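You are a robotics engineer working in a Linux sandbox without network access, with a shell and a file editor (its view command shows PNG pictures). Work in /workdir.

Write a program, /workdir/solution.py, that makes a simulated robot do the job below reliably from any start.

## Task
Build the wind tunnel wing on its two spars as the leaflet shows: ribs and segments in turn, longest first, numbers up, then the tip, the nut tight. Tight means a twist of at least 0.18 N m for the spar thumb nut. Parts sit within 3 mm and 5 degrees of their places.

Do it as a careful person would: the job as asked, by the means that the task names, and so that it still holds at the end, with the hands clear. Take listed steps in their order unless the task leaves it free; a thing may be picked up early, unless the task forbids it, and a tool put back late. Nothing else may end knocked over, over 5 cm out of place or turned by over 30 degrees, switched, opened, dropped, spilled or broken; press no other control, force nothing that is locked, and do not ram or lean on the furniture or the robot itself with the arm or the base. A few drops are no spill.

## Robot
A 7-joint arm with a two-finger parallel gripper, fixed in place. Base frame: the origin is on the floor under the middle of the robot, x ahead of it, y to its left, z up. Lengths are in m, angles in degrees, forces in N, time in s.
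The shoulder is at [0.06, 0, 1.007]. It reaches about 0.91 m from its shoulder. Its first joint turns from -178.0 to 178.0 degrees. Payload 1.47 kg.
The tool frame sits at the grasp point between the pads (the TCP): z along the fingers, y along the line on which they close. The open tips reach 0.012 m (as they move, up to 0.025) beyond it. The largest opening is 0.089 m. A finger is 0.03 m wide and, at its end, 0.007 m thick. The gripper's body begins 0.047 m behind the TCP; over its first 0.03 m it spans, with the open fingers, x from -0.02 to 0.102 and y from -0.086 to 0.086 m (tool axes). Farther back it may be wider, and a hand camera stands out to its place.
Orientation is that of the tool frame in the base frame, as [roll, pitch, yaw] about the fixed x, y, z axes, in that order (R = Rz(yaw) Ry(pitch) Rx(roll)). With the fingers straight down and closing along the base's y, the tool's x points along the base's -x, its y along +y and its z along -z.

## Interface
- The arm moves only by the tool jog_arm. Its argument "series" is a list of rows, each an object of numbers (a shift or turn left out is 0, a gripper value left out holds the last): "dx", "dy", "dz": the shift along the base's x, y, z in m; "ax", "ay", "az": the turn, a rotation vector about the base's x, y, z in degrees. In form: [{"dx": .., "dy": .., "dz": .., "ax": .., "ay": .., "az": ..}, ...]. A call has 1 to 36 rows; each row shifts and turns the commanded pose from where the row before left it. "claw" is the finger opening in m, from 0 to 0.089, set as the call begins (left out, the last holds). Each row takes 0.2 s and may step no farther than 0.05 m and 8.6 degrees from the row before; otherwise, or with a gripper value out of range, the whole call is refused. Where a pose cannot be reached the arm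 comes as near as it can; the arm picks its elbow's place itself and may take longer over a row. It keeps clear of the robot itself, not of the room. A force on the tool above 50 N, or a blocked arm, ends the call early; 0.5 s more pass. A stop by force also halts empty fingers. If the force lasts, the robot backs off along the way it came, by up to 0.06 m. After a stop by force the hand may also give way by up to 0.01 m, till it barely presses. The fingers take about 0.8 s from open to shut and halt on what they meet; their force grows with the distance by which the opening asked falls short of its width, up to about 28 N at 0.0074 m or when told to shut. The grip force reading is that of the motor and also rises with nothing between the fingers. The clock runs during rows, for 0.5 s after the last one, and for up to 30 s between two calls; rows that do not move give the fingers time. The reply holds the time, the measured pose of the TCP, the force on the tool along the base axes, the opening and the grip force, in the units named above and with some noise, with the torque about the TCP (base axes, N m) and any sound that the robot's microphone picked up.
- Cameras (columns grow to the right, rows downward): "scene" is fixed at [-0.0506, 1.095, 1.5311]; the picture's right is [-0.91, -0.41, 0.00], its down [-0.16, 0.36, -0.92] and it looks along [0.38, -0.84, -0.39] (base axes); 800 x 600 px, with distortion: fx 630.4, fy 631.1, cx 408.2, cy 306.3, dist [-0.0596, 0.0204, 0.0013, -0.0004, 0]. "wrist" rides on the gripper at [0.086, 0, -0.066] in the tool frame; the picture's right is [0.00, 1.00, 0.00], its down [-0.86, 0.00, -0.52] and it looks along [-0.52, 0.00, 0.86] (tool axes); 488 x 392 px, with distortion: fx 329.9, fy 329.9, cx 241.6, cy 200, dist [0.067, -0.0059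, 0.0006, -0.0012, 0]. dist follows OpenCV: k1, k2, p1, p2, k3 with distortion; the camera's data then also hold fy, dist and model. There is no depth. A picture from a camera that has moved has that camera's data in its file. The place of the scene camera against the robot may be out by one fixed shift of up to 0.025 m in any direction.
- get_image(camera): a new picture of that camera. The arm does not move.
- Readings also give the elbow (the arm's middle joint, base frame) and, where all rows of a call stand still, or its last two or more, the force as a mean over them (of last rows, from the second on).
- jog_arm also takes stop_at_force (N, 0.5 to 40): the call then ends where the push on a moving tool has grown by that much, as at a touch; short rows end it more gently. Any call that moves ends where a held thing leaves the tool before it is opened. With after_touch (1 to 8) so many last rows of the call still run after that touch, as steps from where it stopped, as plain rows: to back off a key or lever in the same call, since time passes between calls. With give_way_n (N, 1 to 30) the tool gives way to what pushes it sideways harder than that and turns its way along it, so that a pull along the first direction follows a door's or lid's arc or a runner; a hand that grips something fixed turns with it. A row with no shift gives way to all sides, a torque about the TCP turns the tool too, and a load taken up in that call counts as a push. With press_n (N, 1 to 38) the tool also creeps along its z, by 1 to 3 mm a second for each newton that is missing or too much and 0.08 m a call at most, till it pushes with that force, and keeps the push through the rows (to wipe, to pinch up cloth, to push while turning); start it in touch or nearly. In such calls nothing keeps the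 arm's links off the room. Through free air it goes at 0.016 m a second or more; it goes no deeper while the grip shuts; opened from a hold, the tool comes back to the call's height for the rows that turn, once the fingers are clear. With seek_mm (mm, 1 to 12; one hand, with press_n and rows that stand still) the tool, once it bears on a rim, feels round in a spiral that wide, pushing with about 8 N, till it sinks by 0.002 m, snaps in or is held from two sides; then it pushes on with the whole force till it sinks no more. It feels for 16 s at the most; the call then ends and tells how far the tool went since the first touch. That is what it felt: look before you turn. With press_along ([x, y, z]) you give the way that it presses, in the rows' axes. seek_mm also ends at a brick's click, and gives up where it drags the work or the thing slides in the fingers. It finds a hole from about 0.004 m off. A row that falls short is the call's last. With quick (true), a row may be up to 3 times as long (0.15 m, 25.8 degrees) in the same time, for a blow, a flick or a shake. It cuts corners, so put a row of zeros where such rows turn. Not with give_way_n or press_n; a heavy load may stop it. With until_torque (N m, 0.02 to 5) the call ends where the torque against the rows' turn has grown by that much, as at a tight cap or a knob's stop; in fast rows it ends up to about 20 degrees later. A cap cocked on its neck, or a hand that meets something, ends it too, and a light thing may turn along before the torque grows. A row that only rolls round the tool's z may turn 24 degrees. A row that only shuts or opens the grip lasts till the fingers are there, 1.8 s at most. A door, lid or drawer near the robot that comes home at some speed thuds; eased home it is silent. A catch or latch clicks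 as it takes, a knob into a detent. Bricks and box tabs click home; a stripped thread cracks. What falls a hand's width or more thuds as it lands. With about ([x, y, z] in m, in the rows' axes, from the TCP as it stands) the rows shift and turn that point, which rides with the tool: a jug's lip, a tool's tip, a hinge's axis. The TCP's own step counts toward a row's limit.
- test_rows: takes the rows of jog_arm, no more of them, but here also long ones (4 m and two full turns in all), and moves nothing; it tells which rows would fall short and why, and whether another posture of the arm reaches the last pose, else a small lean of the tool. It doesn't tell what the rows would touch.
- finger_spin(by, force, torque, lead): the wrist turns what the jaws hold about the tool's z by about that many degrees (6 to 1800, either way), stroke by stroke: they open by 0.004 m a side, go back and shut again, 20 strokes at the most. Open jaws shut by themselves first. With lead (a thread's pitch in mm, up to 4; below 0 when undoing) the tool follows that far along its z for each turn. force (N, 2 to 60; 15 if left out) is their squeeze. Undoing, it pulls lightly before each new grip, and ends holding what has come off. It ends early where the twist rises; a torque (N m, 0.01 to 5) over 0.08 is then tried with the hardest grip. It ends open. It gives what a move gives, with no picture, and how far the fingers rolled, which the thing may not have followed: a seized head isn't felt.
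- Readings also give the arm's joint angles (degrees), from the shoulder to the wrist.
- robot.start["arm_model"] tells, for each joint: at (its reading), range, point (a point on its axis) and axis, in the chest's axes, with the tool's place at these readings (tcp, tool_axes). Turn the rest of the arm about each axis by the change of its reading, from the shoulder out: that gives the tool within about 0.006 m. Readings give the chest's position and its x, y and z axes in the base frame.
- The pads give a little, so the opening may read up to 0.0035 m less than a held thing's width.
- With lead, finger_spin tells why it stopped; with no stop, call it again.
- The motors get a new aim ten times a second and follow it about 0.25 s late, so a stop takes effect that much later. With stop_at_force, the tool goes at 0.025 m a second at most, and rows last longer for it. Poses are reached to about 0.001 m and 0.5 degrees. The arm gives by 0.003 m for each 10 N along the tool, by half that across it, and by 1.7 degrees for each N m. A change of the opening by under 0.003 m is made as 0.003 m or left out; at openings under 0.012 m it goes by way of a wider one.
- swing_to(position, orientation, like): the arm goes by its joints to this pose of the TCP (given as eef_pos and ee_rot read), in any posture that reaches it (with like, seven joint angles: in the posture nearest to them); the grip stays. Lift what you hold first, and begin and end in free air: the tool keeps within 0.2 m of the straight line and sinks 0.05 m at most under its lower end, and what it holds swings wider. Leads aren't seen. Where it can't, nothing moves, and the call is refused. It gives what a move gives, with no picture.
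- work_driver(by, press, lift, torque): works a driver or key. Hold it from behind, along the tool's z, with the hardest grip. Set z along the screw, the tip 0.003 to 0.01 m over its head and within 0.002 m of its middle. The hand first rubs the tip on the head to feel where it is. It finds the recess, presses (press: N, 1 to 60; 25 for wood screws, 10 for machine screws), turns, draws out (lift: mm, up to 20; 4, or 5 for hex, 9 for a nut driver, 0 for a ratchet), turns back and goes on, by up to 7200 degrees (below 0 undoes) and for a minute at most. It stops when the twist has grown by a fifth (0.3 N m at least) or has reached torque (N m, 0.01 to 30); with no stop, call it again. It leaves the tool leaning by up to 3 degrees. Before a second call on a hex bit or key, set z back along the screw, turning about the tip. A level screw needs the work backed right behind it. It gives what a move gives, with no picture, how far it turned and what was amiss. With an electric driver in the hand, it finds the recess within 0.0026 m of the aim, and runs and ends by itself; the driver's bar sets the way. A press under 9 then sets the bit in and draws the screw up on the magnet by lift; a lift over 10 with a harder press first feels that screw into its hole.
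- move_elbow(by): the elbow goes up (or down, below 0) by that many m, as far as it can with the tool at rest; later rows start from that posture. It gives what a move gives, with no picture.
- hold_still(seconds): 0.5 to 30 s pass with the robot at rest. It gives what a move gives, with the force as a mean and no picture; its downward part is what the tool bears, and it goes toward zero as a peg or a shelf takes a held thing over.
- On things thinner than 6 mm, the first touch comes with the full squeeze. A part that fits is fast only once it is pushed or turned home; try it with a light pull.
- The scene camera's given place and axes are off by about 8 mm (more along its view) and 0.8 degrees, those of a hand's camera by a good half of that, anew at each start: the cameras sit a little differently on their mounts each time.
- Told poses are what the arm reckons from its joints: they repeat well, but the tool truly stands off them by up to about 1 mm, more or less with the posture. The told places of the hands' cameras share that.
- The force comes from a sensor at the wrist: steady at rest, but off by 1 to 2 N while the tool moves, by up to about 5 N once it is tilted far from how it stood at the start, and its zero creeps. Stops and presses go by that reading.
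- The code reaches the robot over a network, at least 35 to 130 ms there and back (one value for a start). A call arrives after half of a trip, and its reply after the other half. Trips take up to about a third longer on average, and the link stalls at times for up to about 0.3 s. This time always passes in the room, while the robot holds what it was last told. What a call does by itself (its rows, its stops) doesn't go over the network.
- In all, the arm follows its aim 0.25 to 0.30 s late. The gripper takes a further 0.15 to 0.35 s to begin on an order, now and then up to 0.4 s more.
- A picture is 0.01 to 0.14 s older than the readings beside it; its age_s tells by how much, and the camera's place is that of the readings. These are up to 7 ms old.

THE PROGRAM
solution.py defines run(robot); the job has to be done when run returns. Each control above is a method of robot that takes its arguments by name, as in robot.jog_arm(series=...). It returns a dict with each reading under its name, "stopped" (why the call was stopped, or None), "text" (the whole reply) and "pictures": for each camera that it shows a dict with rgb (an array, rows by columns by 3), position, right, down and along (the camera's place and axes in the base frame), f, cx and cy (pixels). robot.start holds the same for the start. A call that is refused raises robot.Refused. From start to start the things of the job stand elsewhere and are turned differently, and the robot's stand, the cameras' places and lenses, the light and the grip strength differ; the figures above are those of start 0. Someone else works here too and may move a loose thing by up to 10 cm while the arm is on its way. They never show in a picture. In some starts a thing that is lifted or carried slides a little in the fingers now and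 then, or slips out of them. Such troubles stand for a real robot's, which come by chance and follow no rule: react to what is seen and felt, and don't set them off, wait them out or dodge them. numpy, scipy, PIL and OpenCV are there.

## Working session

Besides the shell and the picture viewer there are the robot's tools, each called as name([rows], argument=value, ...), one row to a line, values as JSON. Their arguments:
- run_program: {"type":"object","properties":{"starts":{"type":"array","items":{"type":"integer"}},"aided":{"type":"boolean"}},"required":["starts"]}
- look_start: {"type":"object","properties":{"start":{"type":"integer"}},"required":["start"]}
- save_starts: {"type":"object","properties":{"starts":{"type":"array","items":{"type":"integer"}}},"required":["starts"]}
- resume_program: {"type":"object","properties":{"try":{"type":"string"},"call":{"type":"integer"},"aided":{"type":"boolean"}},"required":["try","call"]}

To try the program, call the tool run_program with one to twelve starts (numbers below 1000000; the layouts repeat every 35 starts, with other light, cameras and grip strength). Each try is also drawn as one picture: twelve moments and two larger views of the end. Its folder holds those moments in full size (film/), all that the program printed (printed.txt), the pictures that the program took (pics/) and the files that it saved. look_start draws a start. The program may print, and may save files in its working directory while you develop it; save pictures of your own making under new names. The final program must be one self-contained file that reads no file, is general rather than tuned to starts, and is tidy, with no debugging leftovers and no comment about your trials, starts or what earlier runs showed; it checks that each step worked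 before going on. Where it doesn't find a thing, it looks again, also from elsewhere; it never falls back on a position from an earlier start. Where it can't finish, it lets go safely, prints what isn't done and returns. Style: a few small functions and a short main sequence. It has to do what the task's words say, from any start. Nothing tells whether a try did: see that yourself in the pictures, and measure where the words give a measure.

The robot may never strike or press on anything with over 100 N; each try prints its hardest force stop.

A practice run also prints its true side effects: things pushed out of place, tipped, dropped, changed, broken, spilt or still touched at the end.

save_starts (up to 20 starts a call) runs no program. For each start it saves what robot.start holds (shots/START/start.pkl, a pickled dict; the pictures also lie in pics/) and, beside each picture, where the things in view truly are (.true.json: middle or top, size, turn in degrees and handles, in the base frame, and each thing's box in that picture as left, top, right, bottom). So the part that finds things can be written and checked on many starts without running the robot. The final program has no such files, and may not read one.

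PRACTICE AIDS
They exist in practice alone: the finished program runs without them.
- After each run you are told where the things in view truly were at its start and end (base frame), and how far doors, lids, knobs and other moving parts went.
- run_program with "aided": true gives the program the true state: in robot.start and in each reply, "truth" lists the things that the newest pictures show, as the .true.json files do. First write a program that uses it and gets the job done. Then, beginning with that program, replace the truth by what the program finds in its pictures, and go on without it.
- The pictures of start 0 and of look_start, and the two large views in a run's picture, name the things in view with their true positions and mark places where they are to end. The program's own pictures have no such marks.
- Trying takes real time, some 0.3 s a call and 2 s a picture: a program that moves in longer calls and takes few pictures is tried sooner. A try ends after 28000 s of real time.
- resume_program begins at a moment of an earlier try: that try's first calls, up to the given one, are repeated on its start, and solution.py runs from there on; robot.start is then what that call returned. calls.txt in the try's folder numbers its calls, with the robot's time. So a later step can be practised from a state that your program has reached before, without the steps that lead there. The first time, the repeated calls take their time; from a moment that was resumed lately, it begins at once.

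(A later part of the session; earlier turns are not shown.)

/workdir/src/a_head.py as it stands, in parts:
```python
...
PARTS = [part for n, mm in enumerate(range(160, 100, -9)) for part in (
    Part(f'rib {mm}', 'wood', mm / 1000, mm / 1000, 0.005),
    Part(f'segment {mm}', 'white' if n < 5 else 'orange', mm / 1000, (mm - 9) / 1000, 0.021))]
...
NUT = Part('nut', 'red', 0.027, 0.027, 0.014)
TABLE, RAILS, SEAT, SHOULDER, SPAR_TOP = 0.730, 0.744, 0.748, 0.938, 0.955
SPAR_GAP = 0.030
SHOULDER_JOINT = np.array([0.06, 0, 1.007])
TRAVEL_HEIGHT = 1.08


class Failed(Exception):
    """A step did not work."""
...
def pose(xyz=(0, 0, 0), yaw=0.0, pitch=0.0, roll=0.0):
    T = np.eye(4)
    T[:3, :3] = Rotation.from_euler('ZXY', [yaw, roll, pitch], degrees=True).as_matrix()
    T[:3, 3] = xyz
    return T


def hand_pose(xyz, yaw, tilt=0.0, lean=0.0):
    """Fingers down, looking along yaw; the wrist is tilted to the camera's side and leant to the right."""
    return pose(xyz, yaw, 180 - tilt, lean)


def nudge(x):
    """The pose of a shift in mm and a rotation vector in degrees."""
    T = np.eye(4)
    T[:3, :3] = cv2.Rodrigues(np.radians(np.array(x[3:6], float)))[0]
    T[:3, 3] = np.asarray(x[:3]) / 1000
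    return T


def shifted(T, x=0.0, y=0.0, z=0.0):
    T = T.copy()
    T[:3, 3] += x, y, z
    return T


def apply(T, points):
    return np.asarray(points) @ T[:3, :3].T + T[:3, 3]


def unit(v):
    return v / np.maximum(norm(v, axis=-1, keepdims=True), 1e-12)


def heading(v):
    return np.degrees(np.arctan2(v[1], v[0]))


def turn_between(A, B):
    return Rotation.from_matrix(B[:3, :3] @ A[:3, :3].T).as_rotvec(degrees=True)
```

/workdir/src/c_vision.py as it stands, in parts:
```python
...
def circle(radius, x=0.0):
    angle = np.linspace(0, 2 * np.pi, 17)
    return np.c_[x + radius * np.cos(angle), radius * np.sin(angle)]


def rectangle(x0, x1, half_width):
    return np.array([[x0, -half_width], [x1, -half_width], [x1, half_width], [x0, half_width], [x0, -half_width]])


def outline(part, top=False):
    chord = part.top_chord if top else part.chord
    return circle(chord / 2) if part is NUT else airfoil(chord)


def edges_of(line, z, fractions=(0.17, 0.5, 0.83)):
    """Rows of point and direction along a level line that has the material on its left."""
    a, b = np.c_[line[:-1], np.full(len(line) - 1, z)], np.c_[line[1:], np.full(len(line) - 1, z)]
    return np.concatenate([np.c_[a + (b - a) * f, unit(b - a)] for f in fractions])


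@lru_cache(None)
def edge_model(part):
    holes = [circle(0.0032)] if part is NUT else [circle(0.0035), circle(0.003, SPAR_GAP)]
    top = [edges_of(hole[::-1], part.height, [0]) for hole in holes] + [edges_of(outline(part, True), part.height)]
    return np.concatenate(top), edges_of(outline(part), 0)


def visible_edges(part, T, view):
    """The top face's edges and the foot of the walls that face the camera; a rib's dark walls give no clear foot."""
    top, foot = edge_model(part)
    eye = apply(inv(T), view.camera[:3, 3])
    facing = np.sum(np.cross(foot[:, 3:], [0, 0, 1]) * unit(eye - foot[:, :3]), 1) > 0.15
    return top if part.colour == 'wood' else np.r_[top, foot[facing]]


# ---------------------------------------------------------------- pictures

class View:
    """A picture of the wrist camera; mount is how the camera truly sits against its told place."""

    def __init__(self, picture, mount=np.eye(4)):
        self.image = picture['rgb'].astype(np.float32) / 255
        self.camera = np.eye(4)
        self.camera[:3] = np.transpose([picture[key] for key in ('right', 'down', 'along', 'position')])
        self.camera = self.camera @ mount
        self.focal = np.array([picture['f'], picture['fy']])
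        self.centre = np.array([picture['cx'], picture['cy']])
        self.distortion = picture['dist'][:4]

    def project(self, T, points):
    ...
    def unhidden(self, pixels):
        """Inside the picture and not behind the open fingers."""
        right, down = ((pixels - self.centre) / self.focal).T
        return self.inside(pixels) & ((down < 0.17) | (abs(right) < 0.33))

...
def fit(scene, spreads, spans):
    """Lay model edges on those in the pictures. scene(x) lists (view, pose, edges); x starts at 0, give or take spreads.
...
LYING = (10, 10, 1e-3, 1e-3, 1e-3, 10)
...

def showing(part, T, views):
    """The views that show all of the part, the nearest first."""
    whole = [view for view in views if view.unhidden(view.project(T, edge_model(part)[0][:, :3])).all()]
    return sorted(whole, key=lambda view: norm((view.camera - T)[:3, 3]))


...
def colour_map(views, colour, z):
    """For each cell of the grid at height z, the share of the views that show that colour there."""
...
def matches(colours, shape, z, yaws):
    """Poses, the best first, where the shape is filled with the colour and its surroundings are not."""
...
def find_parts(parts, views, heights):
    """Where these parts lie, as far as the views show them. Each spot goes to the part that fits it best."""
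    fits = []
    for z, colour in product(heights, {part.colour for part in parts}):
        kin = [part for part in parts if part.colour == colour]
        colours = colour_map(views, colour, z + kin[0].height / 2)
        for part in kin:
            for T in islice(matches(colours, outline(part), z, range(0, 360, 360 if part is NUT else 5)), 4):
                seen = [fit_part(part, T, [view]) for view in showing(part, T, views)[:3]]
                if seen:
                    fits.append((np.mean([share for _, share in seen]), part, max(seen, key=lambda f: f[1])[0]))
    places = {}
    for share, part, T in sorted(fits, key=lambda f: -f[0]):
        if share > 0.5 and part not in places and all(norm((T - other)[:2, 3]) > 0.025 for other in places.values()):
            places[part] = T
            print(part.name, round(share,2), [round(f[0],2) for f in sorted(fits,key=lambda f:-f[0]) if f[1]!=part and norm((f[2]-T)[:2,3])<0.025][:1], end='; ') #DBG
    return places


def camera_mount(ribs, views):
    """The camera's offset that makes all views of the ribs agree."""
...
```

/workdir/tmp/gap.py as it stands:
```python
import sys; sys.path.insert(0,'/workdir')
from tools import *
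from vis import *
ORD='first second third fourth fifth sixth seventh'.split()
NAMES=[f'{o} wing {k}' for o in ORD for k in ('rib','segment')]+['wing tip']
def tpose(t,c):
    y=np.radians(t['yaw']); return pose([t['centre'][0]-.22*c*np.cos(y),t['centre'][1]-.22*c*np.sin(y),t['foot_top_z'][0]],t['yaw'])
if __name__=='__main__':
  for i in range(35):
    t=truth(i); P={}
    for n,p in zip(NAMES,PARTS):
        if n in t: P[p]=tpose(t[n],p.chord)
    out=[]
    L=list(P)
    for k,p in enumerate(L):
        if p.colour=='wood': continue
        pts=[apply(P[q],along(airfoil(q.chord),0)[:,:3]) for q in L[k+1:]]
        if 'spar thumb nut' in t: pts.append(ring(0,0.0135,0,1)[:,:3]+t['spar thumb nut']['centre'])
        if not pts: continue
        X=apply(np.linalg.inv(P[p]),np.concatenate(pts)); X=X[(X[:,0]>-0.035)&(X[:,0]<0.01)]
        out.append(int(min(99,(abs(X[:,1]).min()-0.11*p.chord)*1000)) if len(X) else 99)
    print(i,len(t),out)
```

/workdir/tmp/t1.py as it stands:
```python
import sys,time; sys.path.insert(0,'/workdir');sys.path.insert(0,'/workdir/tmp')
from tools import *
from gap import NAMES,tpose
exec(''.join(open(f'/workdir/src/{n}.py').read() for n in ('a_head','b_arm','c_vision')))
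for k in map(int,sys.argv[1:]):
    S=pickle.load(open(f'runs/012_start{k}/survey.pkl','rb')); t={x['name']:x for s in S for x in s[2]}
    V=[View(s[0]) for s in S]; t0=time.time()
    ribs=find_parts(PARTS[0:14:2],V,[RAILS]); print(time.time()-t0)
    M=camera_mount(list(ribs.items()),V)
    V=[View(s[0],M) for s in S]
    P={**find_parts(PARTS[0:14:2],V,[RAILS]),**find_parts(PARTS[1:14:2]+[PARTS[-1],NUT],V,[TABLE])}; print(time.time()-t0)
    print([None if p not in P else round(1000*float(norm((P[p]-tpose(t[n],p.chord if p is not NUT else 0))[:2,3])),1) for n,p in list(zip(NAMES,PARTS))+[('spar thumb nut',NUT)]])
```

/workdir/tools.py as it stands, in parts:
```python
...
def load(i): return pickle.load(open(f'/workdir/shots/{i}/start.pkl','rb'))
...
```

```bash
cd /workdir && python3 - <<'E'
s=open('src/c_vision.py').read()
a=s.index('@lru_cache(None)'); b=s.index('# ---------------------------------------------------------------- pictures')
s=s[:a]+'''@lru_cache(None)
def edge_model(part):
    """The edges of the top face, of the foot and of the holes."""
    holes = [circle(0.0032)] if part is NUT else [circle(0.0035), circle(0.003, SPAR_GAP)]
    return (edges_of(outline(part, top=True), part.height), edges_of(outline(part), 0),
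            np.concatenate([edges_of(hole[::-1], part.height, [0]) for hole in holes]))


def silhouette(part, T, view):
    """The edges that stand out: the far side of the top and the near side of the foot. A rib's walls are dark."""
    top, foot, _ = edge_model(part)
    eye = apply(inv(T), view.camera[:3, 3])
    facing = np.sum(np.cross(foot[:, 3:], [0, 0, 1]) * unit(eye - foot[:, :3]), 1)
    return top if part.colour == 'wood' else np.r_[top[facing < 0.05], foot[facing > 0.05]]


def spar_edges(T, view):
    """Both flanks of both spars, as far as the view shows them; T stands at the front spar's shoulder."""
    eye = apply(inv(T), view.camera[:3, 3])
    edges = []
    for (x, radius), side in product([(0, 0.003), (SPAR_GAP, 0.0025)], (1, -1)):
        flank = [x, 0, 0] + side * radius * unit(np.cross(eye - [x, 0, 0], [0, 0, 1]))
        edges += [np.r_[flank - [0, 0, depth], 0, 0, side] for depth in np.linspace(0.008, 0.17, 50)]
    edges = np.array(edges)
    return edges[view.unhidden(view.project(T, edges[:, :3]))]


'''+s[b:]
a=s.index('LYING ='); b=s.index('def showing(')
s=s[:a]+'''def fit_shape(T, sights, spreads, spans):
    x, share = fit(lambda x: [(view, T @ nudge(x), edges) for view, edges in sights], spreads, spans)
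    return T @ nudge(x), share


def fit_part(part, T, view, spreads=LYING, reach=12):
    """The part's pose near T, first by its silhouette and then with its holes too."""
    T, _ = fit_shape(T, [(view, silhouette(part, T, view))], spreads, (reach, reach * 2 // 3, reach // 2, reach // 3))
    return fit_shape(T, [(view, np.r_[silhouette(part, T, view), edge_model(part)[2]])], spreads, (3, 2, 2))


'''+s[b:]
s=s.replace("fit_part(part, T, [view])","fit_part(part, T, view)")
s+='''
def find_sheet(views, shape, z):
    """A white rectangle that lies across the robot's front, its x axis to the robot's right."""
    return next(matches(colour_map(views, 'white', z), shape, z, range(-110, -69, 2)), None)

'''
open('src/c_vision.py','w').write(s)
s=open('src/a_head.py').read()
s=s.replace("TRAVEL_HEIGHT = 1.08\n","TRAVEL_HEIGHT = 1.04\nLYING = (10, 10, 1e-3, 1e-3, 1e-3, 10)    # how far a pose may be off, in mm and degrees\n")
open('src/a_head.py','w').write(s)
E
python3 tmp/t1.py 2 16 26 | sed 's/np.float64//g;s/segment /s/g;s/rib /r/g;s/[()]//g' | grep -v mount | cut -c1-600 | awk 'NR%3!=1'
cat > tmp/t2.py <<'E'
import sys,time; sys.path.insert(0,'/workdir');sys.path.insert(0,'/workdir/tmp')
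from tools import *
exec(''.join(open(f'/workdir/src/{n}.py').read() for n in ('a_head','b_arm','c_vision')))
M={0:[5.74,5.11,-2.11,0.32,0.34,-0.14],2:[-0.63,1.39,-3.96,0.44,0.15,0.28],16:[2.02,-0.66,-5.3,-0.15,-0.17,0.31],24:[4.26,-2.26,-6.97,0.23,-0.43,-0.05],26:[2.04,0.21,4.03,0.08,0.21,0.1],31:[-2.12,2.35,-0.51,0,0.48,0.23]}
for k in M:
    S=pickle.load(open(f'runs/012_start{k}/survey.pkl','rb'))
    V=[View(s[0],nudge(M[k])) for s in S]
    shape=rectangle(-0.0875,0.0875,0.024)
    L=find_sheet(V,rectangle(-0.21,0.21,0.05)+[0,0.05],TABLE)
    for T in islice(matches(colour_map(V,'white',SEAT),shape,SEAT,range(-110,-69,2)),2):
        e=edges_of(shape,0,np.linspace(.1,.9,12)); vs=[v for v in V if v.unhidden(v.project(T,e[:,:3])).all()]
        if not vs: continue
        def scene(x): return [(v,T@nudge(x[:6])@np.diag([1+x[6]/175,1+x[7]/48,1,1]),e) for v in vs]
        x,sh=fit(scene,[10,10,3,1e-3,1e-3,5,10,5],(8,5,3,2,2)); T=T@nudge(x[:6])
        P=shifted(T@pose((-0.033,0,0)),z=SHOULDER-T[2,3]); P,s2=fit_shape(P,[(v,spar_edges(P,v)) for v in vs],LYING,(8,5,3,2,2))
        print(k,T[:3,3],round(heading(T[:,0]),1),x[6:],round(sh,2),len(vs),'spar',(inv(T)@P)[:2,3],round(heading(P[:,0]),1),round(s2,2),'leaflet',L[:2,3],heading(L[:,0]).round())
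E
python3 tmp/t2.py
```

```text
r106 0.97 [0.65]; r160 0.97 [0.73]; r142 0.96 [0.72]; r151 0.96 [0.76]; r133 0.96 [0.7]; r115 0.96 [0.71]; r124 0.96 [0.71]; s133 0.96 [0.76]; s151 0.95 [0.69]; s160 0.95 [0.64]; nut 0.95 []; tip 0.95 []; s142 0.93 [0.75]; s124 0.9 [0.63]; s115 0.76 [0.58]; s106 0.56 [0.54]; 15.278165578842163
[0.8, 1.0, 0.7, 1.3, 1.1, 0.9, 0.9, 0.9, 0.9, 1.1, 0.8, 0.3, 0.7, 3.5, 0.8, 1.4]
r160 0.97 [0.74]; r106 0.97 []; r133 0.96 [0.74]; r124 0.96 [0.72]; r115 0.96 [0.78]; r142 0.95 [0.72]; r151 0.94 [0.79]; s106 0.95 [0.63]; s124 0.94 [0.66]; s151 0.93 [0.67]; s160 0.92 []; s142 0.91 [0.68]; s133 0.9 [0.74]; nut 0.89 []; tip 0.83 []; 15.375797748565674
[1.0, 2.0, 1.7, 2.3, 1.2, 2.0, 1.0, 2.8, 1.1, 1.8, 1.0, None, 1.5, 2.3, 1.9, 2.0]
r133 0.98 [0.71]; r106 0.97 [0.66]; r160 0.97 [0.71]; r124 0.96 [0.7]; r151 0.96 [0.76]; r142 0.95 [0.65]; r115 0.95 [0.73]; s124 0.95 [0.63]; nut 0.92 []; s142 0.91 [0.65]; s151 0.88 [0.67]; s160 0.84 [0.56]; s106 0.74 [0.66]; s133 0.73 [0.65]; tip 0.68 []; s115 0.67 [0.5]; 14.055496454238892
[0.6, 0.7, 0.9, 0.6, 0.5, 0.1, 0.9, 1.0, 0.5, 0.7, 0.2, 0.9, 0.4, 0.4, 0.5, 0.3]
0 [0.7507 0.0327 0.7469] -89.9 [-3.4002  1.9742] 0.95 3 spar [-0.0324  0.0001] -90.0 0.91 leaflet [ 0.845 -0.182] -92.0
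0 [0.7504 0.0593 0.7474] -90.0 [-2.1324  1.899 ] 0.48 2 spar [-0.0354  0.0032] -96.5 0.52 leaflet [ 0.845 -0.182] -92.0
2 [ 0.6509 -0.1179  0.7472] -90.1 [-4.3983  0.7987] 0.92 2 spar [-0.0322 -0.0001] -90.0 0.97 leaflet [ 0.746 -0.362] -88.0
2 [ 0.651  -0.0956  0.7471] -90.1 [-10.1087   0.6782] 0.53 3 spar [-0.0372 -0.0047] -85.5 0.2 leaflet [ 0.746 -0.362] -88.0
16 [ 0.7513 -0.0691  0.7468] -90.1 [-3.9575  1.404 ] 0.92 2 spar [-0.032   0.0004] -90.4 0.96 leaflet [ 0.839 -0.263] -96.0
16 [ 0.7504 -0.0976  0.7482] -90.1 [-5.0346  1.3469] 0.48 2 spar [-0.0303  0.0014] -97.4 0.57 leaflet [ 0.839 -0.263] -96.0
24 [ 0.7003 -0.0174  0.7475] -89.9 [-4.6979  0.6801] 0.87 4 spar [-0.0323  0.0001] -90.1 0.8 leaflet [ 0.779 -0.236] -92.0
24 [0.7007 0.0061 0.7473] -90.0 [-18.1924   1.2548] 0.55 3 spar [-0.0388 -0.0042] -82.7 0.53 leaflet [ 0.779 -0.236] -92.0
26 [ 0.6012 -0.0668  0.7475] -90.0 [-4.6792  0.0749] 0.89 3 spar [-0.0319 -0.0001] -90.0 0.95 leaflet [ 0.698 -0.194] -90.0
26 [ 0.6009 -0.0447  0.7483] -90.1 [-1.016   0.1947] 0.47 4 spar [-0.0356 -0.0003] -92.7 0.23 leaflet [ 0.698 -0.194] -90.0
31 [ 0.701  -0.1679  0.7471] -90.1 [-4.2074  1.2603] 0.94 2 spar [-0.0323  0.0001] -90.1 0.97 leaflet [ 0.785 -0.383] -90.0
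31 [ 0.701  -0.1976  0.7471] -90.0 [0.2785 1.275 ] 0.44 2 spar [-0.0321  0.0001] -85.9 0.59 leaflet [ 0.785 -0.383] -90.0
```

```bash
cd /workdir && python3 - <<'E'
s=open('src/c_vision.py').read()
s=s.replace('''    """The edges that stand out: the far side of the top and the near side of the foot. A rib's walls are dark."""''','''    """The edges that stand out: a rib's dark walls hide its foot, and white walls merge with the top."""''')
s=s.replace("""    return top if part.colour == 'wood' else np.r_[top[facing < 0.05], foot[facing > 0.05]]""","""    if part.colour == 'wood':
        return top
    return np.r_[top, foot[facing > 0.15]] if part.colour == 'orange' else np.r_[top[facing < 0.05], foot[facing > 0.05]]""")
a=s.index('def find_sheet(')
s=s[:a]+'''def fit_spars(T, views, spreads=LYING):
    return fit_shape(T, [(view, spar_edges(T, view)) for view in views], spreads, (8, 5, 3, 2, 2))


def find_spars(views):
    """The spars stand on a white strip that lies across the robot's front, the round nose to the left."""
    strip = rectangle(-0.053, 0.118, 0.024)
    fits = []
    for T in islice(matches(colour_map(views, 'white', SEAT), strip, SEAT, range(-120, -59, 2)), 4):
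        edges = edges_of(strip, 0, np.linspace(0.1, 0.9, 12))
        seeing = [view for view in views if view.unhidden(view.project(T, edges[:, :3])).mean() > 0.8]
        if seeing:
            T, _ = fit_shape(T, [(view, edges) for view in seeing], LYING, (8, 5, 3, 2))
            fits.append(fit_spars(shifted(T, z=SHOULDER - SEAT), seeing))
    T, share = max(fits, key=lambda found: found[1], default=(None, 0))
    return T if share > 0.6 else None


def leaflet_points(views):
    """Points on the face of the leaflet, which leans back from its foot."""
    foot = next(matches(colour_map(views, 'white', TABLE), rectangle(0, 0.1, 0.21), TABLE, range(-20, 21, 2)), None)
    face = [(0.25 * z - 0.01, y, z) for y, z in product(np.linspace(-0.24, 0.24, 33), np.linspace(0, 0.28, 20))]
    return np.zeros((0, 3)) if foot is None else apply(foot, face)

'''
open('src/c_vision.py','w').write(s)
s=open('src/a_head.py').read()
s=s.replace("TRAVEL_HEIGHT = 1.04","TRAVEL_HEIGHT = 1.05")
s=s.replace("def heading(v):","def lifted_to(T, z):\n    return shifted(T, z=z - T[2, 3])\n\n\ndef turned(T, rotation):\n    \"\"\"T turned on the spot by a rotation vector in the base frame.\"\"\"\n    return shifted(nudge([0, 0, 0, *rotation]) @ shifted(T, *-T[:3, 3]), *T[:3, 3])\n\n\ndef heading(v):")
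open('src/a_head.py','w').write(s)
E
cat > src/b_arm.py <<'E'

# ---------------------------------------------------------------- the arm

def bearing(T):
    return heading(T[:3, 3] - SHOULDER_JOINT)


def wrist_roll(T):
    """About where the last joint stands with the tool at T."""
    return (bearing(T) - heading(T[:, 0]) + 180) % 360 - 180


def reach_left(T):
    """How much farther the arm could stretch with the tool at T."""
    v = T[:3, 3] - SHOULDER_JOINT
    axial = v @ T[:3, 2]
    return 0.6487 - np.hypot(np.sqrt(v @ v - axial ** 2) - 0.076, 0.247 - axial)


def within_reach(T):
    inwards = -0.004 * unit((T[:3, 3] - SHOULDER_JOINT)[:2])
    while reach_left(T) < 1.5 * REACH_MARGIN:
        T = shifted(T, *inwards)
    return T


def way_up(T):
    """Poses from T up to the travel height, as straight as the reach allows."""
    heights = np.linspace(T[2, 3] + 0.08, max(TRAVEL_HEIGHT, T[2, 3] + 0.08), 5)
    return [shifted(T, z=0.03), shifted(T, z=0.08)] + [within_reach(lifted_to(T, z)) for z in heights[1:]]


class Arm:
    def __init__(self, robot):
        self.robot = robot
        self.reply = robot.start
        self.goal = self.pose

    @property
    def pose(self):
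        T = pose(self.reply['eef_pos'])
        T[:3, :3] = Rotation.from_euler('xyz', self.reply['ee_rot'], degrees=True).as_matrix()
        return T

    def forward(self, angles):
        model = self.robot.start['arm_model']
        T = pose(model['tcp'])
        T[:3, :3] = np.transpose(model['tool_axes'])
        for axis, point, angle in list(zip(model['axis'], model['point'], angles - model['at']))[::-1]:
            T = shifted(nudge([0, 0, 0, *np.multiply(axis, angle)]) @ shifted(T, *np.negative(point)), *point)
        return shifted(T, *self.robot.start['chest position'])

    def posture(self, T):
        """Joint angles for T with the elbow up and every joint clear of its limits."""
        def misses(angles):
            reached = self.forward(angles)
            return np.r_[1000 * (reached - T)[:3, 3], 5 * turn_between(T, reached), 0.01 * angles[2]]

        low, high = np.transpose(self.robot.start['arm_model']['range'])
        guess = [bearing(T), 30, 0, 80, 0, 70, np.clip(wrist_roll(T), -160, 160)]
        return least_squares(misses, guess, bounds=(low + 4, high - 4)).x

    def swing(self, T):
        """Take the empty hand to T by the joints; both ends have to be high over the table."""
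        self.reply = self.robot.swing_to(
            position=T[:3, 3].tolist(), like=self.posture(T).tolist(),
            orientation=Rotation.from_matrix(T[:3, :3]).as_euler('xyz', degrees=True).tolist())
        self.arrived(T)

    def jog(self, steps, **options):
        rows = [dict(zip(('dx', 'dy', 'dz', 'ax', 'ay', 'az'), map(float, step))) for step in steps]
        self.reply = self.robot.jog_arm(series=rows, **options)

    def arrived(self, T):
        there = not self.reply['stopped'] and not any('out of reach' in key for key in self.reply)
        self.goal = T if there else self.pose
        return there

    def move(self, *path, step=0.025, **options):
        """Go straight from pose to pose. False if the arm stopped on the way or fell short."""
        steps = []
        for A, B in zip((self.goal, *path), path):
            shift, turn = (B - A)[:3, 3], turn_between(A, B)
            n = int(max(norm(shift) / step, norm(turn) / 8)) + 1
            steps += [np.r_[shift, turn] / n] * n
        for first in range(0, len(steps), 36):
            self.jog(steps[first:first + 36], **options)
            if not self.arrived(path[-1]):
                return False
        return True

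    def steer(self, T, **options):
        """Move to T, making up for the lag that the joints' friction left in the last move."""
        lag = (self.goal - self.pose)[:3, 3]
        return self.move(turned(shifted(T, *lag), turn_between(self.pose, self.goal)), **options)

    def carry(self, T):
        """Cross over to T with the load level, turning the way that the last joint can go."""
        start = self.goal
        roll = wrist_roll(start)
        roll += 360 * round((self.reply['joint angles'][6] - roll) / 360)
        turn = bearing(T) - bearing(start) - wrist_roll(T) + roll
        rest = turn_between(turned(start, [0, 0, turn]), T)
        shift = (T - start)[:3, 3]
        n = int(max(abs(turn) / 7.5, norm(shift) / 0.02)) + 1
        return self.move(*[within_reach(turned(turned(shifted(start, *s * shift), [0, 0, s * turn]), s * rest))
                           for s in np.arange(1, n + 1) / n])

    def claw(self, opening):
        self.jog([np.zeros(6)] * 3, claw=opening)
        self.rest()

    def rest(self):
        self.reply = self.robot.hold_still(seconds=0.5)

    def picture(self):
        self.rest()
        return self.robot.get_image(camera='wrist')['pictures']['wrist']

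E
sed -i 's/^TRAVEL_HEIGHT = 1.05/TRAVEL_HEIGHT = 1.05\nREACH_MARGIN = 0.006\nOPEN = 0.089/' src/a_head.py
cat > src/d_plan.py <<'E'

# ---------------------------------------------------------------- grips

def width(part):
    return part.chord if part is NUT else 0.22 * part.chord


def seat_of(part):
    """The height of the part's foot in the finished wing."""
    return SEAT + sum(below.height for below in PARTS[:(PARTS + [NUT]).index(part)])


def grip(part, T, yaw, tilt, lean, rear):
    """The tool's pose in the frame of a part that lies at T. The pads end rear behind the front hole."""
    G = hand_pose((0, 0, 0), yaw, tilt, lean)
    half = width(part) / 2
    length = np.sqrt(0.055 ** 2 - (half - 0.009) ** 2) - 0.030
    tips = apply(G, list(product((-0.015, 0.015), (-half - 0.007, half + 0.007), [length])))
    clearance = 0.0015
    if part.colour == 'wood':
        clearance = 0.0006
        if yaw == 0 and T[2, 3] > RAILS - 0.004:    # the pads' low corners may dip in front of the rail
            rail = 0.22 * part.chord - 0.034
            clearance -= max(0, rail - rear + np.ptp(tips[:, 0])) * np.tan(np.radians(tilt))
    return shifted(G, rear - tips[:, 0].max(), -tips[:, 1].mean(), clearance - tips[:, 2].min())


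def threading_grips(part, T, spars):
    """Grips, the best first, with the hand tilted far enough ahead of the spars to guide the part to its seat."""
    depth = SPAR_TOP - seat_of(part)
    tilt = 6 if depth < 0.06 else 12 if depth < 0.11 else 18
    if part.colour == 'wood':
        return [grip(part, T, 0, tilt, 0, 0.003)] if T[2, 3] > RAILS - 0.004 or tilt == 6 else []
    grips = [grip(part, T, 0, tilt + more, lean, 0.003) for lean, more in product(range(0, 9), (0, 6))]
    return [G for G in grips if reach_left(lifted_to(spars, SPAR_TOP + 0.005) @ G) > REACH_MARGIN]


def other_grips(part, T):
    """All grips that will lift the part, the most upright first."""
    most = 6 if part.colour == 'wood' else 24
    slants = sorted(product(range(-most, most + 1, 6), range(-most // 2, most // 2 + 1, 3)),
                    key=lambda slant: abs(slant[0]) + 3 * abs(slant[1]))
    return [grip(part, T, yaw, tilt, lean, 0.017) for (tilt, lean), yaw in product(slants, (0, 180))]


def has_room(T, opening, obstacles):
    """Whether the hand can come down to T and go up again without meeting one of the obstacle points."""
    side = opening / 2
    boxes = np.array([[[-0.016, -side - 0.010, 0.000], [0.016, side + 0.010, 0.025]],    # finger tips
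                      [[-0.020, -side - 0.020, -0.02], [0.020, side + 0.020, 0.000]],    # fingers
                      [[-0.026, -0.080, -0.050], [0.026, 0.080, -0.020]],                # knuckles
                      [[-0.045, -0.070, -0.160], [0.045, 0.070, -0.045]],                # body
                      [[0.000, -0.035, -0.125], [0.106, 0.035, -0.045]],                 # camera
                      [[-0.060, -0.060, -0.320], [0.060, 0.060, -0.160]]])[:, :, None]   # wrist
    for P in [T] + way_up(T):
        local = apply(inv(P), obstacles)
        if reach_left(P) < REACH_MARGIN or np.all((local > boxes[:, 0]) & (local < boxes[:, 1]), 2).any():
            return False
    return True

E
cat > src/e_job.py <<'E'

# ---------------------------------------------------------------- the job

def survey_pose(bearing, side):
    x, y, _ = SHOULDER_JOINT + 0.46 * pose(yaw=bearing)[:3, 0]
    return hand_pose((x, y, 1.10), bearing + 90 * side, -15, -10 * side)


SURVEY = [survey_pose(b, -1) for b in (44, 21, -2, -25, -46)] + [survey_pose(b, 1) for b in (-54, -33, -11, 11, 33)]


class Job:
    def __init__(self, robot):
        self.arm = Arm(robot)
        self.mount = np.eye(4)
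        self.spars = None
        self.leaflet = np.zeros((0, 3))
        self.todo = PARTS + [NUT]
        self.places = {}    # where the loose parts lie
        self.slots = {}     # where the ribs lay on their rack

    def look(self):
        return View(self.arm.picture(), self.mount)

    def rise(self):
        if self.arm.goal[2, 3] < TRAVEL_HEIGHT - 0.005 and not self.arm.move(*way_up(self.arm.goal)):
            raise Failed('the way up is blocked')

    def swing(self, T):
        self.rise()
        if abs(bearing(T) - bearing(self.arm.goal)) > 70:
            self.arm.swing(SURVEY[2])
        self.arm.swing(T)

    def survey(self):
        pictures = []
        for T in SURVEY:
            self.swing(T)
            pictures.append(self.arm.picture())
        return pictures

    def get_bearings(self):
        """Calibrate the camera on the ribs, then find everything."""
        pictures = self.survey()
        for _ in range(2):
            views = [View(picture, self.mount) for picture in pictures]
            self.slots = find_parts(PARTS[:-1:2], views, [RAILS])
            if len(self.slots) < 3:
                raise Failed('the ribs are not to be seen')
            self.mount = self.mount @ camera_mount(list(self.slots.items()), views)
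        views = [View(picture, self.mount) for picture in pictures]
        self.places = find_parts(self.todo, views, [TABLE, RAILS])
        self.leaflet = leaflet_points(views)
        self.spars = find_spars(views)
        if self.spars is None:
            raise Failed('the spars are not to be seen')

    def measure_spars(self):
        """Look at the spars from beside the poses in which the parts go on."""
        views = []
        for side in (-0.09, -0.045, 0.0, 0.045):
            T = within_reach(self.spars @ hand_pose((-0.055, side, 0.065), 0, 12, 5))
            if not views:
                self.swing(within_reach(lifted_to(T, TRAVEL_HEIGHT)))
            self.arm.move(T)
            views.append(self.look())
        self.spars, share = fit_spars(self.spars, views, (5, 5, 1e-3, 0.1, 0.1, 3))
        log('spars', self.spars[:3, 3], heading(self.spars[:, 0]), self.spars[:2, 2], share) #DBG
        self.spars = pose(self.spars[:3, 3], heading(self.spars[:, 0]))
        if share < 0.6:
            raise Failed('the spars are not where they seemed to be')

    def obstacles(self, but):
        spars = [(x + dx, dy, -depth) for x, dx, dy, depth in
                 product((0, SPAR_GAP), (-0.008, 0.008), (-0.008, 0.008), np.arange(-0.022, 0.19, 0.01))]
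        plate = edges_of(rectangle(-0.063, 0.128, 0.063), 0.742 - SHOULDER, np.linspace(0, 1, 20))[:, :3]
        places = {**self.places, **{part: lifted_to(self.spars, seat_of(part)) for part in PARTS if part not in self.todo}}
        parts = [apply(T, edge_model(part)[0][:, :3]) for part, T in places.items() if part is not but]
        return np.concatenate([apply(self.spars, np.r_[spars, plate]), self.leaflet, *parts])

    def workable(self, part, T, grips):
        obstacles = self.obstacles(part)
        return (G for G in grips if has_room(T @ G, width(part) + 0.010, obstacles))

    def locate(self, part):
        if part not in self.places:
            self.arm.claw(OPEN)
            views = [View(picture, self.mount) for picture in self.survey()]
            self.places = find_parts(self.todo, views, [TABLE, RAILS])
        if part not in self.places:
            raise Failed('it is not to be seen')
        return self.places[part]

    def holds(self, part):
        return abs(self.arm.reply['opening'] - width(part)) < 0.004

    def pick(self, part, G):
        """Come down on the part, looking twice on the way, then grip and lift it."""
        arm, T = self.arm, self.places.pop(part)
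        path = way_up(T @ G)
        self.swing(path[-1])
        arm.move(*path[:0:-1], claw=width(part) + 0.010)
        for height in (0.03, 0):
            T, share = fit_part(part, T, self.look())
            log('seen', part.name, T[:3, 3], heading(T[:, 0]), share) #DBG
            if share < 0.55:
                raise Failed('it is no longer where it was')
            arm.steer(shifted(T @ G, z=height), stop_at_force=4)
        self.places[part] = T
        arm.claw(0)
        if not (self.holds(part) and arm.move(*way_up(arm.goal)) and self.holds(part)):
            raise Failed('the grip did not hold')

    def measure_grip(self, part, G):
        """The grip as it truly is."""
        view = self.look()
        T, share = fit_part(part, self.arm.pose @ inv(G), view, (2, 2, 2, 3, 3, 3))
        D = G @ inv(self.arm.pose) @ T; log('held', part.name, D[:3, 3] * 1000, turn_between(np.eye(4), D), share) #DBG
        if share < 0.5:
            raise Failed('it is not in the hand as it should be')
        return inv(T) @ self.arm.pose

    def let_go(self, part):
        self.arm.claw(width(part) + 0.012)

    def set_down(self, part, G, T):
        """Lay the held part down at T."""
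        path = way_up(T @ G)
        if not (self.arm.carry(path[-1]) and self.arm.move(*path[::-1])):
            raise Failed('it did not get to the rack')
        self.arm.move(shifted(T @ G, z=-0.002), stop_at_force=3)
        self.let_go(part)
        self.places[part] = T

    def free_slots(self, part):
        """Places on the rack where the part could lie and be taken up again for threading."""
        slots = [T @ pose((0.22 * (rib.chord - part.chord), 0, 0)) for rib, T in self.slots.items()
                 if rib is part or rib not in self.todo]
        return [T for T in slots if any(True for _ in self.workable(part, T, threading_grips(part, T, self.spars)))]

    def fetch(self, part):
        """Take the part with a grip that suits threading, by way of the rack if it lies awkwardly."""
        for _ in range(2):
            T = self.locate(part)
            for G in self.workable(part, T, threading_grips(part, T, self.spars)):
                self.pick(part, G)
                return G
            slots = self.free_slots(part)
            G, slot = next(((G, slot) for G in self.workable(part, T, other_grips(part, T)) for slot in slots
                            if abs(wrist_roll(slot @ G)) < 165 and any(True for _ in self.workable(part, slot, [G]))),
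                           (None, None))
            if G is None:
                raise Failed('no grip reaches it')
            log('transfer', part.name, turn_between(hand_pose((0, 0, 0), 0), G), slot[:3, 3]) #DBG
            self.pick(part, G)
            self.set_down(part, G, slot)
        raise Failed('no grip suits it')

    def on_spars(self, G, z):
        """The tool's pose with the held part's foot at height z on the spars, leaning only if the reach demands it."""
        poses = [lifted_to(self.spars, z) @ pose(roll=roll) @ G for roll in np.arange(0, 9, 0.25)]
        return next((T for T in poses if reach_left(T) > REACH_MARGIN), poses[-1])

    def feel(self, radius):
        """Press lightly on what blocks the part and spiral round, so that it drops over the spar."""
        start = shifted(self.arm.pose, z=-0.002)
        spiral = [shifted(start, *radius * s * np.array([np.cos(19 * s), np.sin(19 * s)])) for s in np.linspace(0, 1, 33)]
        self.arm.move(*spiral, start)

    def thread(self, part, G):
        """Put the held part over the spars and guide it down to its seat."""
        arm = self.arm
        above = within_reach(self.on_spars(G, SPAR_TOP + 0.005) @ inv(G) @ shifted(G, z=0.02))
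        if not (arm.carry(within_reach(lifted_to(above, TRAVEL_HEIGHT))) and arm.move(above)):
            raise Failed('it did not get to the spars')
        G = self.measure_grip(part, G)
        for z in SPAR_TOP + np.array([0.012, 0.007, 0.003]):
            arm.steer(self.on_spars(G, z))
        for z in (SPAR_TOP - 0.007, SHOULDER + 0.003, SHOULDER - 0.006):
            for radius in (0.0015, 0.002, 0.003, None):
                log('hole', (arm.pose @ inv(G) - self.spars)[:3, 3] * 1000, turn_between(self.spars, arm.pose @ inv(G))) #DBG
                if arm.steer(self.on_spars(G, z), step=0.002, stop_at_force=3):
                    break
                if radius is None:
                    raise Failed('it does not go onto the spars')
                self.feel(radius)
        seat = seat_of(part) + (0.010 if part.colour == 'wood' else 0.002)
        arm.move(*[self.on_spars(G, z) for z in np.linspace(SHOULDER - 0.007, seat, 5)], step=0.01, stop_at_force=8)
        self.let_go(part)

    def check_seated(self, part):
        self.arm.move(self.on_spars(inv(lifted_to(self.spars, seat_of(part))) @ self.arm.goal, seat_of(part) + 0.06))
        seat = lifted_to(self.spars, seat_of(part))
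        T, share = fit_part(part, seat, self.look(), (0.5, 0.5, 5, 0.3, 0.3, 1))
        log('seated', part.name, (T - seat)[:3, 3] * 1000, turn_between(seat, T), share) #DBG

    def fit_on(self, part):
        self.thread(part, self.fetch(part))
        self.check_seated(part)
        self.todo.remove(part)
        self.places.pop(part, None)
        checkpoint(self) #DBG


def run(robot):
    job = Job(robot)
    job.get_bearings()
    job.measure_spars()
    checkpoint(job) #DBG
    for part in PARTS:
        job.fit_on(part)
    job.rise()
E
cat > src/z_dev.py <<'E'


import pickle, traceback
np.set_printoptions(precision=4, suppress=True, linewidth=200)
_LOG = open('log.txt', 'w'); _N = [0]; _print = print
def log(*a, **k):
    _print(*[round(float(x), 2) if isinstance(x, (float, np.floating)) else x for x in a], file=_LOG, flush=True, **k)
def print(*a, **k):
    log(*a, **k)
    if 'end' not in k and not str(a[0]).startswith('mount'): _print(*a, **k)
def checkpoint(job):
    log('CHECKPOINT', _N[0])
    d = {k: v for k, v in job.__dict__.items() if k != 'arm'}
    d['todo'] = [p.name for p in d['todo']]
    for k in ('places', 'slots'): d[k] = {p.name: T for p, T in d[k].items()}
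    pickle.dump((d, job.arm.goal, job.arm.robot.start['arm_model']), open(f'ck{_N[0]}.pkl', 'wb'))
def restore(robot, path):
    d, goal, model = pickle.load(open(path, 'rb')); by = {p.name: p for p in PARTS + [NUT]}
    robot.start = dict(robot.start, arm_model=model); _N[0] = int(path.split('ck')[-1][:-4])
    job = Job(robot); job.__dict__.update(d); job.arm.goal = goal
    job.todo = [by[n] for n in d['todo']]
    for k in ('places', 'slots'): setattr(job, k, {by[n]: T for n, T in d[k].items()})
    return job
class Spy:
    def __init__(s, r): s.r = r; s.start = r.start; s.Refused = r.Refused
    def __getattr__(s, name):
        def call(**k):
            r = getattr(s.r, name)(**k); _N[0] += 1
            if name == 'get_image':
                log(f'  {_N[0]} picture'); pickle.dump((r['pictures'][k['camera']], s.last), open(f'p{_N[0]}.pkl', 'wb'))
            else:
                s.last = {a: b for a, b in r.items() if a not in ('pictures', 'text')}
                extra = {a: r[a] for a in r if a not in s.start and a not in ('stopped', 'text', 'pictures', 'truth') and not a.startswith(('joints allow', 'mean', 'force, mean'))}
                log(f'  {_N[0]} {name[:4]}', len(k.get('series', [])), 't', r['t'], np.round(r['eef_pos'], 4).tolist(), 'F', r['contact_force'], 'T', r['wrist_torque'], 'op', r['opening'], r['grasp_force'], 'q', np.round(r['joint angles']).astype(int).tolist(), r['stopped'] or '', extra or '')
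            return r
        return call
_run = run
def run(robot):
    try:
        (globals().get('experiment') or _run)(Spy(robot))
    except Exception:
        print(traceback.format_exc()[-900:])
E
cat > build.sh <<'E'
#!/bin/bash
# build.sh dev [experiment file] | final
cd /workdir
if [ "$1" = final ]; then cat src/[a-e]_*.py | grep -v '#DBG' > solution.py
else cat src/[a-e]_*.py src/z_dev.py $2 > solution.py; fi
python3 -c "import ast;ast.parse(open('solution.py').read())"
E
chmod +x build.sh; cat > tmp/exp.py <<'E'
def experiment(robot):
    job = Job(robot)
    job.get_bearings()
    job.measure_spars()
    checkpoint(job)
    for part in PARTS[:4]:
        job.fit_on(part)
    job.rise()
E
./build.sh dev tmp/exp.py
```

```text
(no output)
```

run_program(starts=[2], aided=true)

```text
start 2: the program ran to its end; ended at 195 s after 112 calls; force stops 0; side effects: wing rib2 on the floor; picture: runs/013_start2/film.png
truly, at the start (base frame, m): first wing rib middle [0.491, 0.188, 0.746], turned 0.0 degrees; first wing segment middle [0.39, -0.137, 0.74], turned 86.0 degrees; second wing rib middle [0.49, 0.306, 0.746], turned 0.0 degrees; second wing segment middle [0.572, -0.458, 0.741], turned -179.0 degrees; third wing rib middle [0.492, 0.011, 0.746], turned 0.0 degrees; third wing segment middle [0.481, -0.363, 0.74], turned 21.0 degrees; fourth wing rib middle [0.491, 0.129, 0.746], turned 0.0 degrees; fourth wing segment middle [0.479, -0.523, 0.74], turned 1.0 degrees; fifth wing rib middle [0.492, -0.048, 0.746], turned 0.0 degrees; fifth wing segment middle [0.613, -0.258, 0.74], turned -6.0 degrees; sixth wing rib middle [0.491, 0.07, 0.746], turned 0.0 degrees; sixth wing segment middle [0.528, -0.18, 0.74], turned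 5.0 degrees; seventh wing rib middle [0.49, 0.247, 0.746], turned 0.0 degrees; seventh wing segment middle [0.44, -0.287, 0.74], turned 10.0 degrees; wing tip middle [0.607, -0.353, 0.736], turned -117.0 degrees; spar thumb nut middle [0.437, -0.45, 0.737], turned 65.0 degrees
truly, at the end (base frame, m): first wing rib middle [0.651, -0.12, 0.75], turned -89.0 degrees; first wing segment middle [0.651, -0.121, 0.763], turned -90.0 degrees; second wing rib middle [0.495, 0.343, 0.741], turned 90.0 degrees; second wing segment middle [0.572, -0.458, 0.741], turned -179.0 degrees; third wing rib middle [0.492, 0.01, 0.746], turned 0.0 degrees; third wing segment middle [0.481, -0.363, 0.74], turned 21.0 degrees; fourth wing rib middle [0.491, 0.128, 0.746], turned 0.0 degrees; fourth wing segment middle [0.479, -0.523, 0.74], turned 1.0 degrees; fifth wing rib middle [0.492, -0.049, 0.746], turned 0.0 degrees; fifth wing segment middle [0.613, -0.258, 0.74], turned -6.0 degrees; sixth wing rib middle [0.491, 0.069, 0.746], turned 0.0 degrees; sixth wing segment middle [0.528, -0.18, 0.74], turned 5.0 degrees; seventh wing rib middle [0.49, 0.246, 0.746], turned 0.0 degrees; seventh wing segment middle [0.44, -0.287, 0.74], turned 10.0 degrees; wing tip middle [0.607, -0.353, 0.736], turned -117.0 degrees; spar thumb nut middle [0.437, -0.45, 0.737], turned 65.0 degrees
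Traceback (most recent call last):
  File "solution.py", line 767, in run
    (globals().get('experiment') or _run)(Spy(robot))
    ~~~~~~~~~~~~~~~~~~~~~~~~~~~~~~~~~~~~~^^^^^^^^^^^^
  File "solution.py", line 776, in experiment
    job.fit_on(part)
    ~~~~~~~~~~^^^^^^
  File "solution.py", line 713, in fit_on
    self.thread(part, self.fetch(part))
                      ~~~~~~~~~~^^^^^^
  File "solution.py", line 661, in fetch
    self.pick(part, G)
    ~~~~~~~~~^^^^^^^^^
  File "solution.py", line 627, in pick
    raise Failed('the grip did not hold')
<run_path>.Failed: the grip did not hold
```

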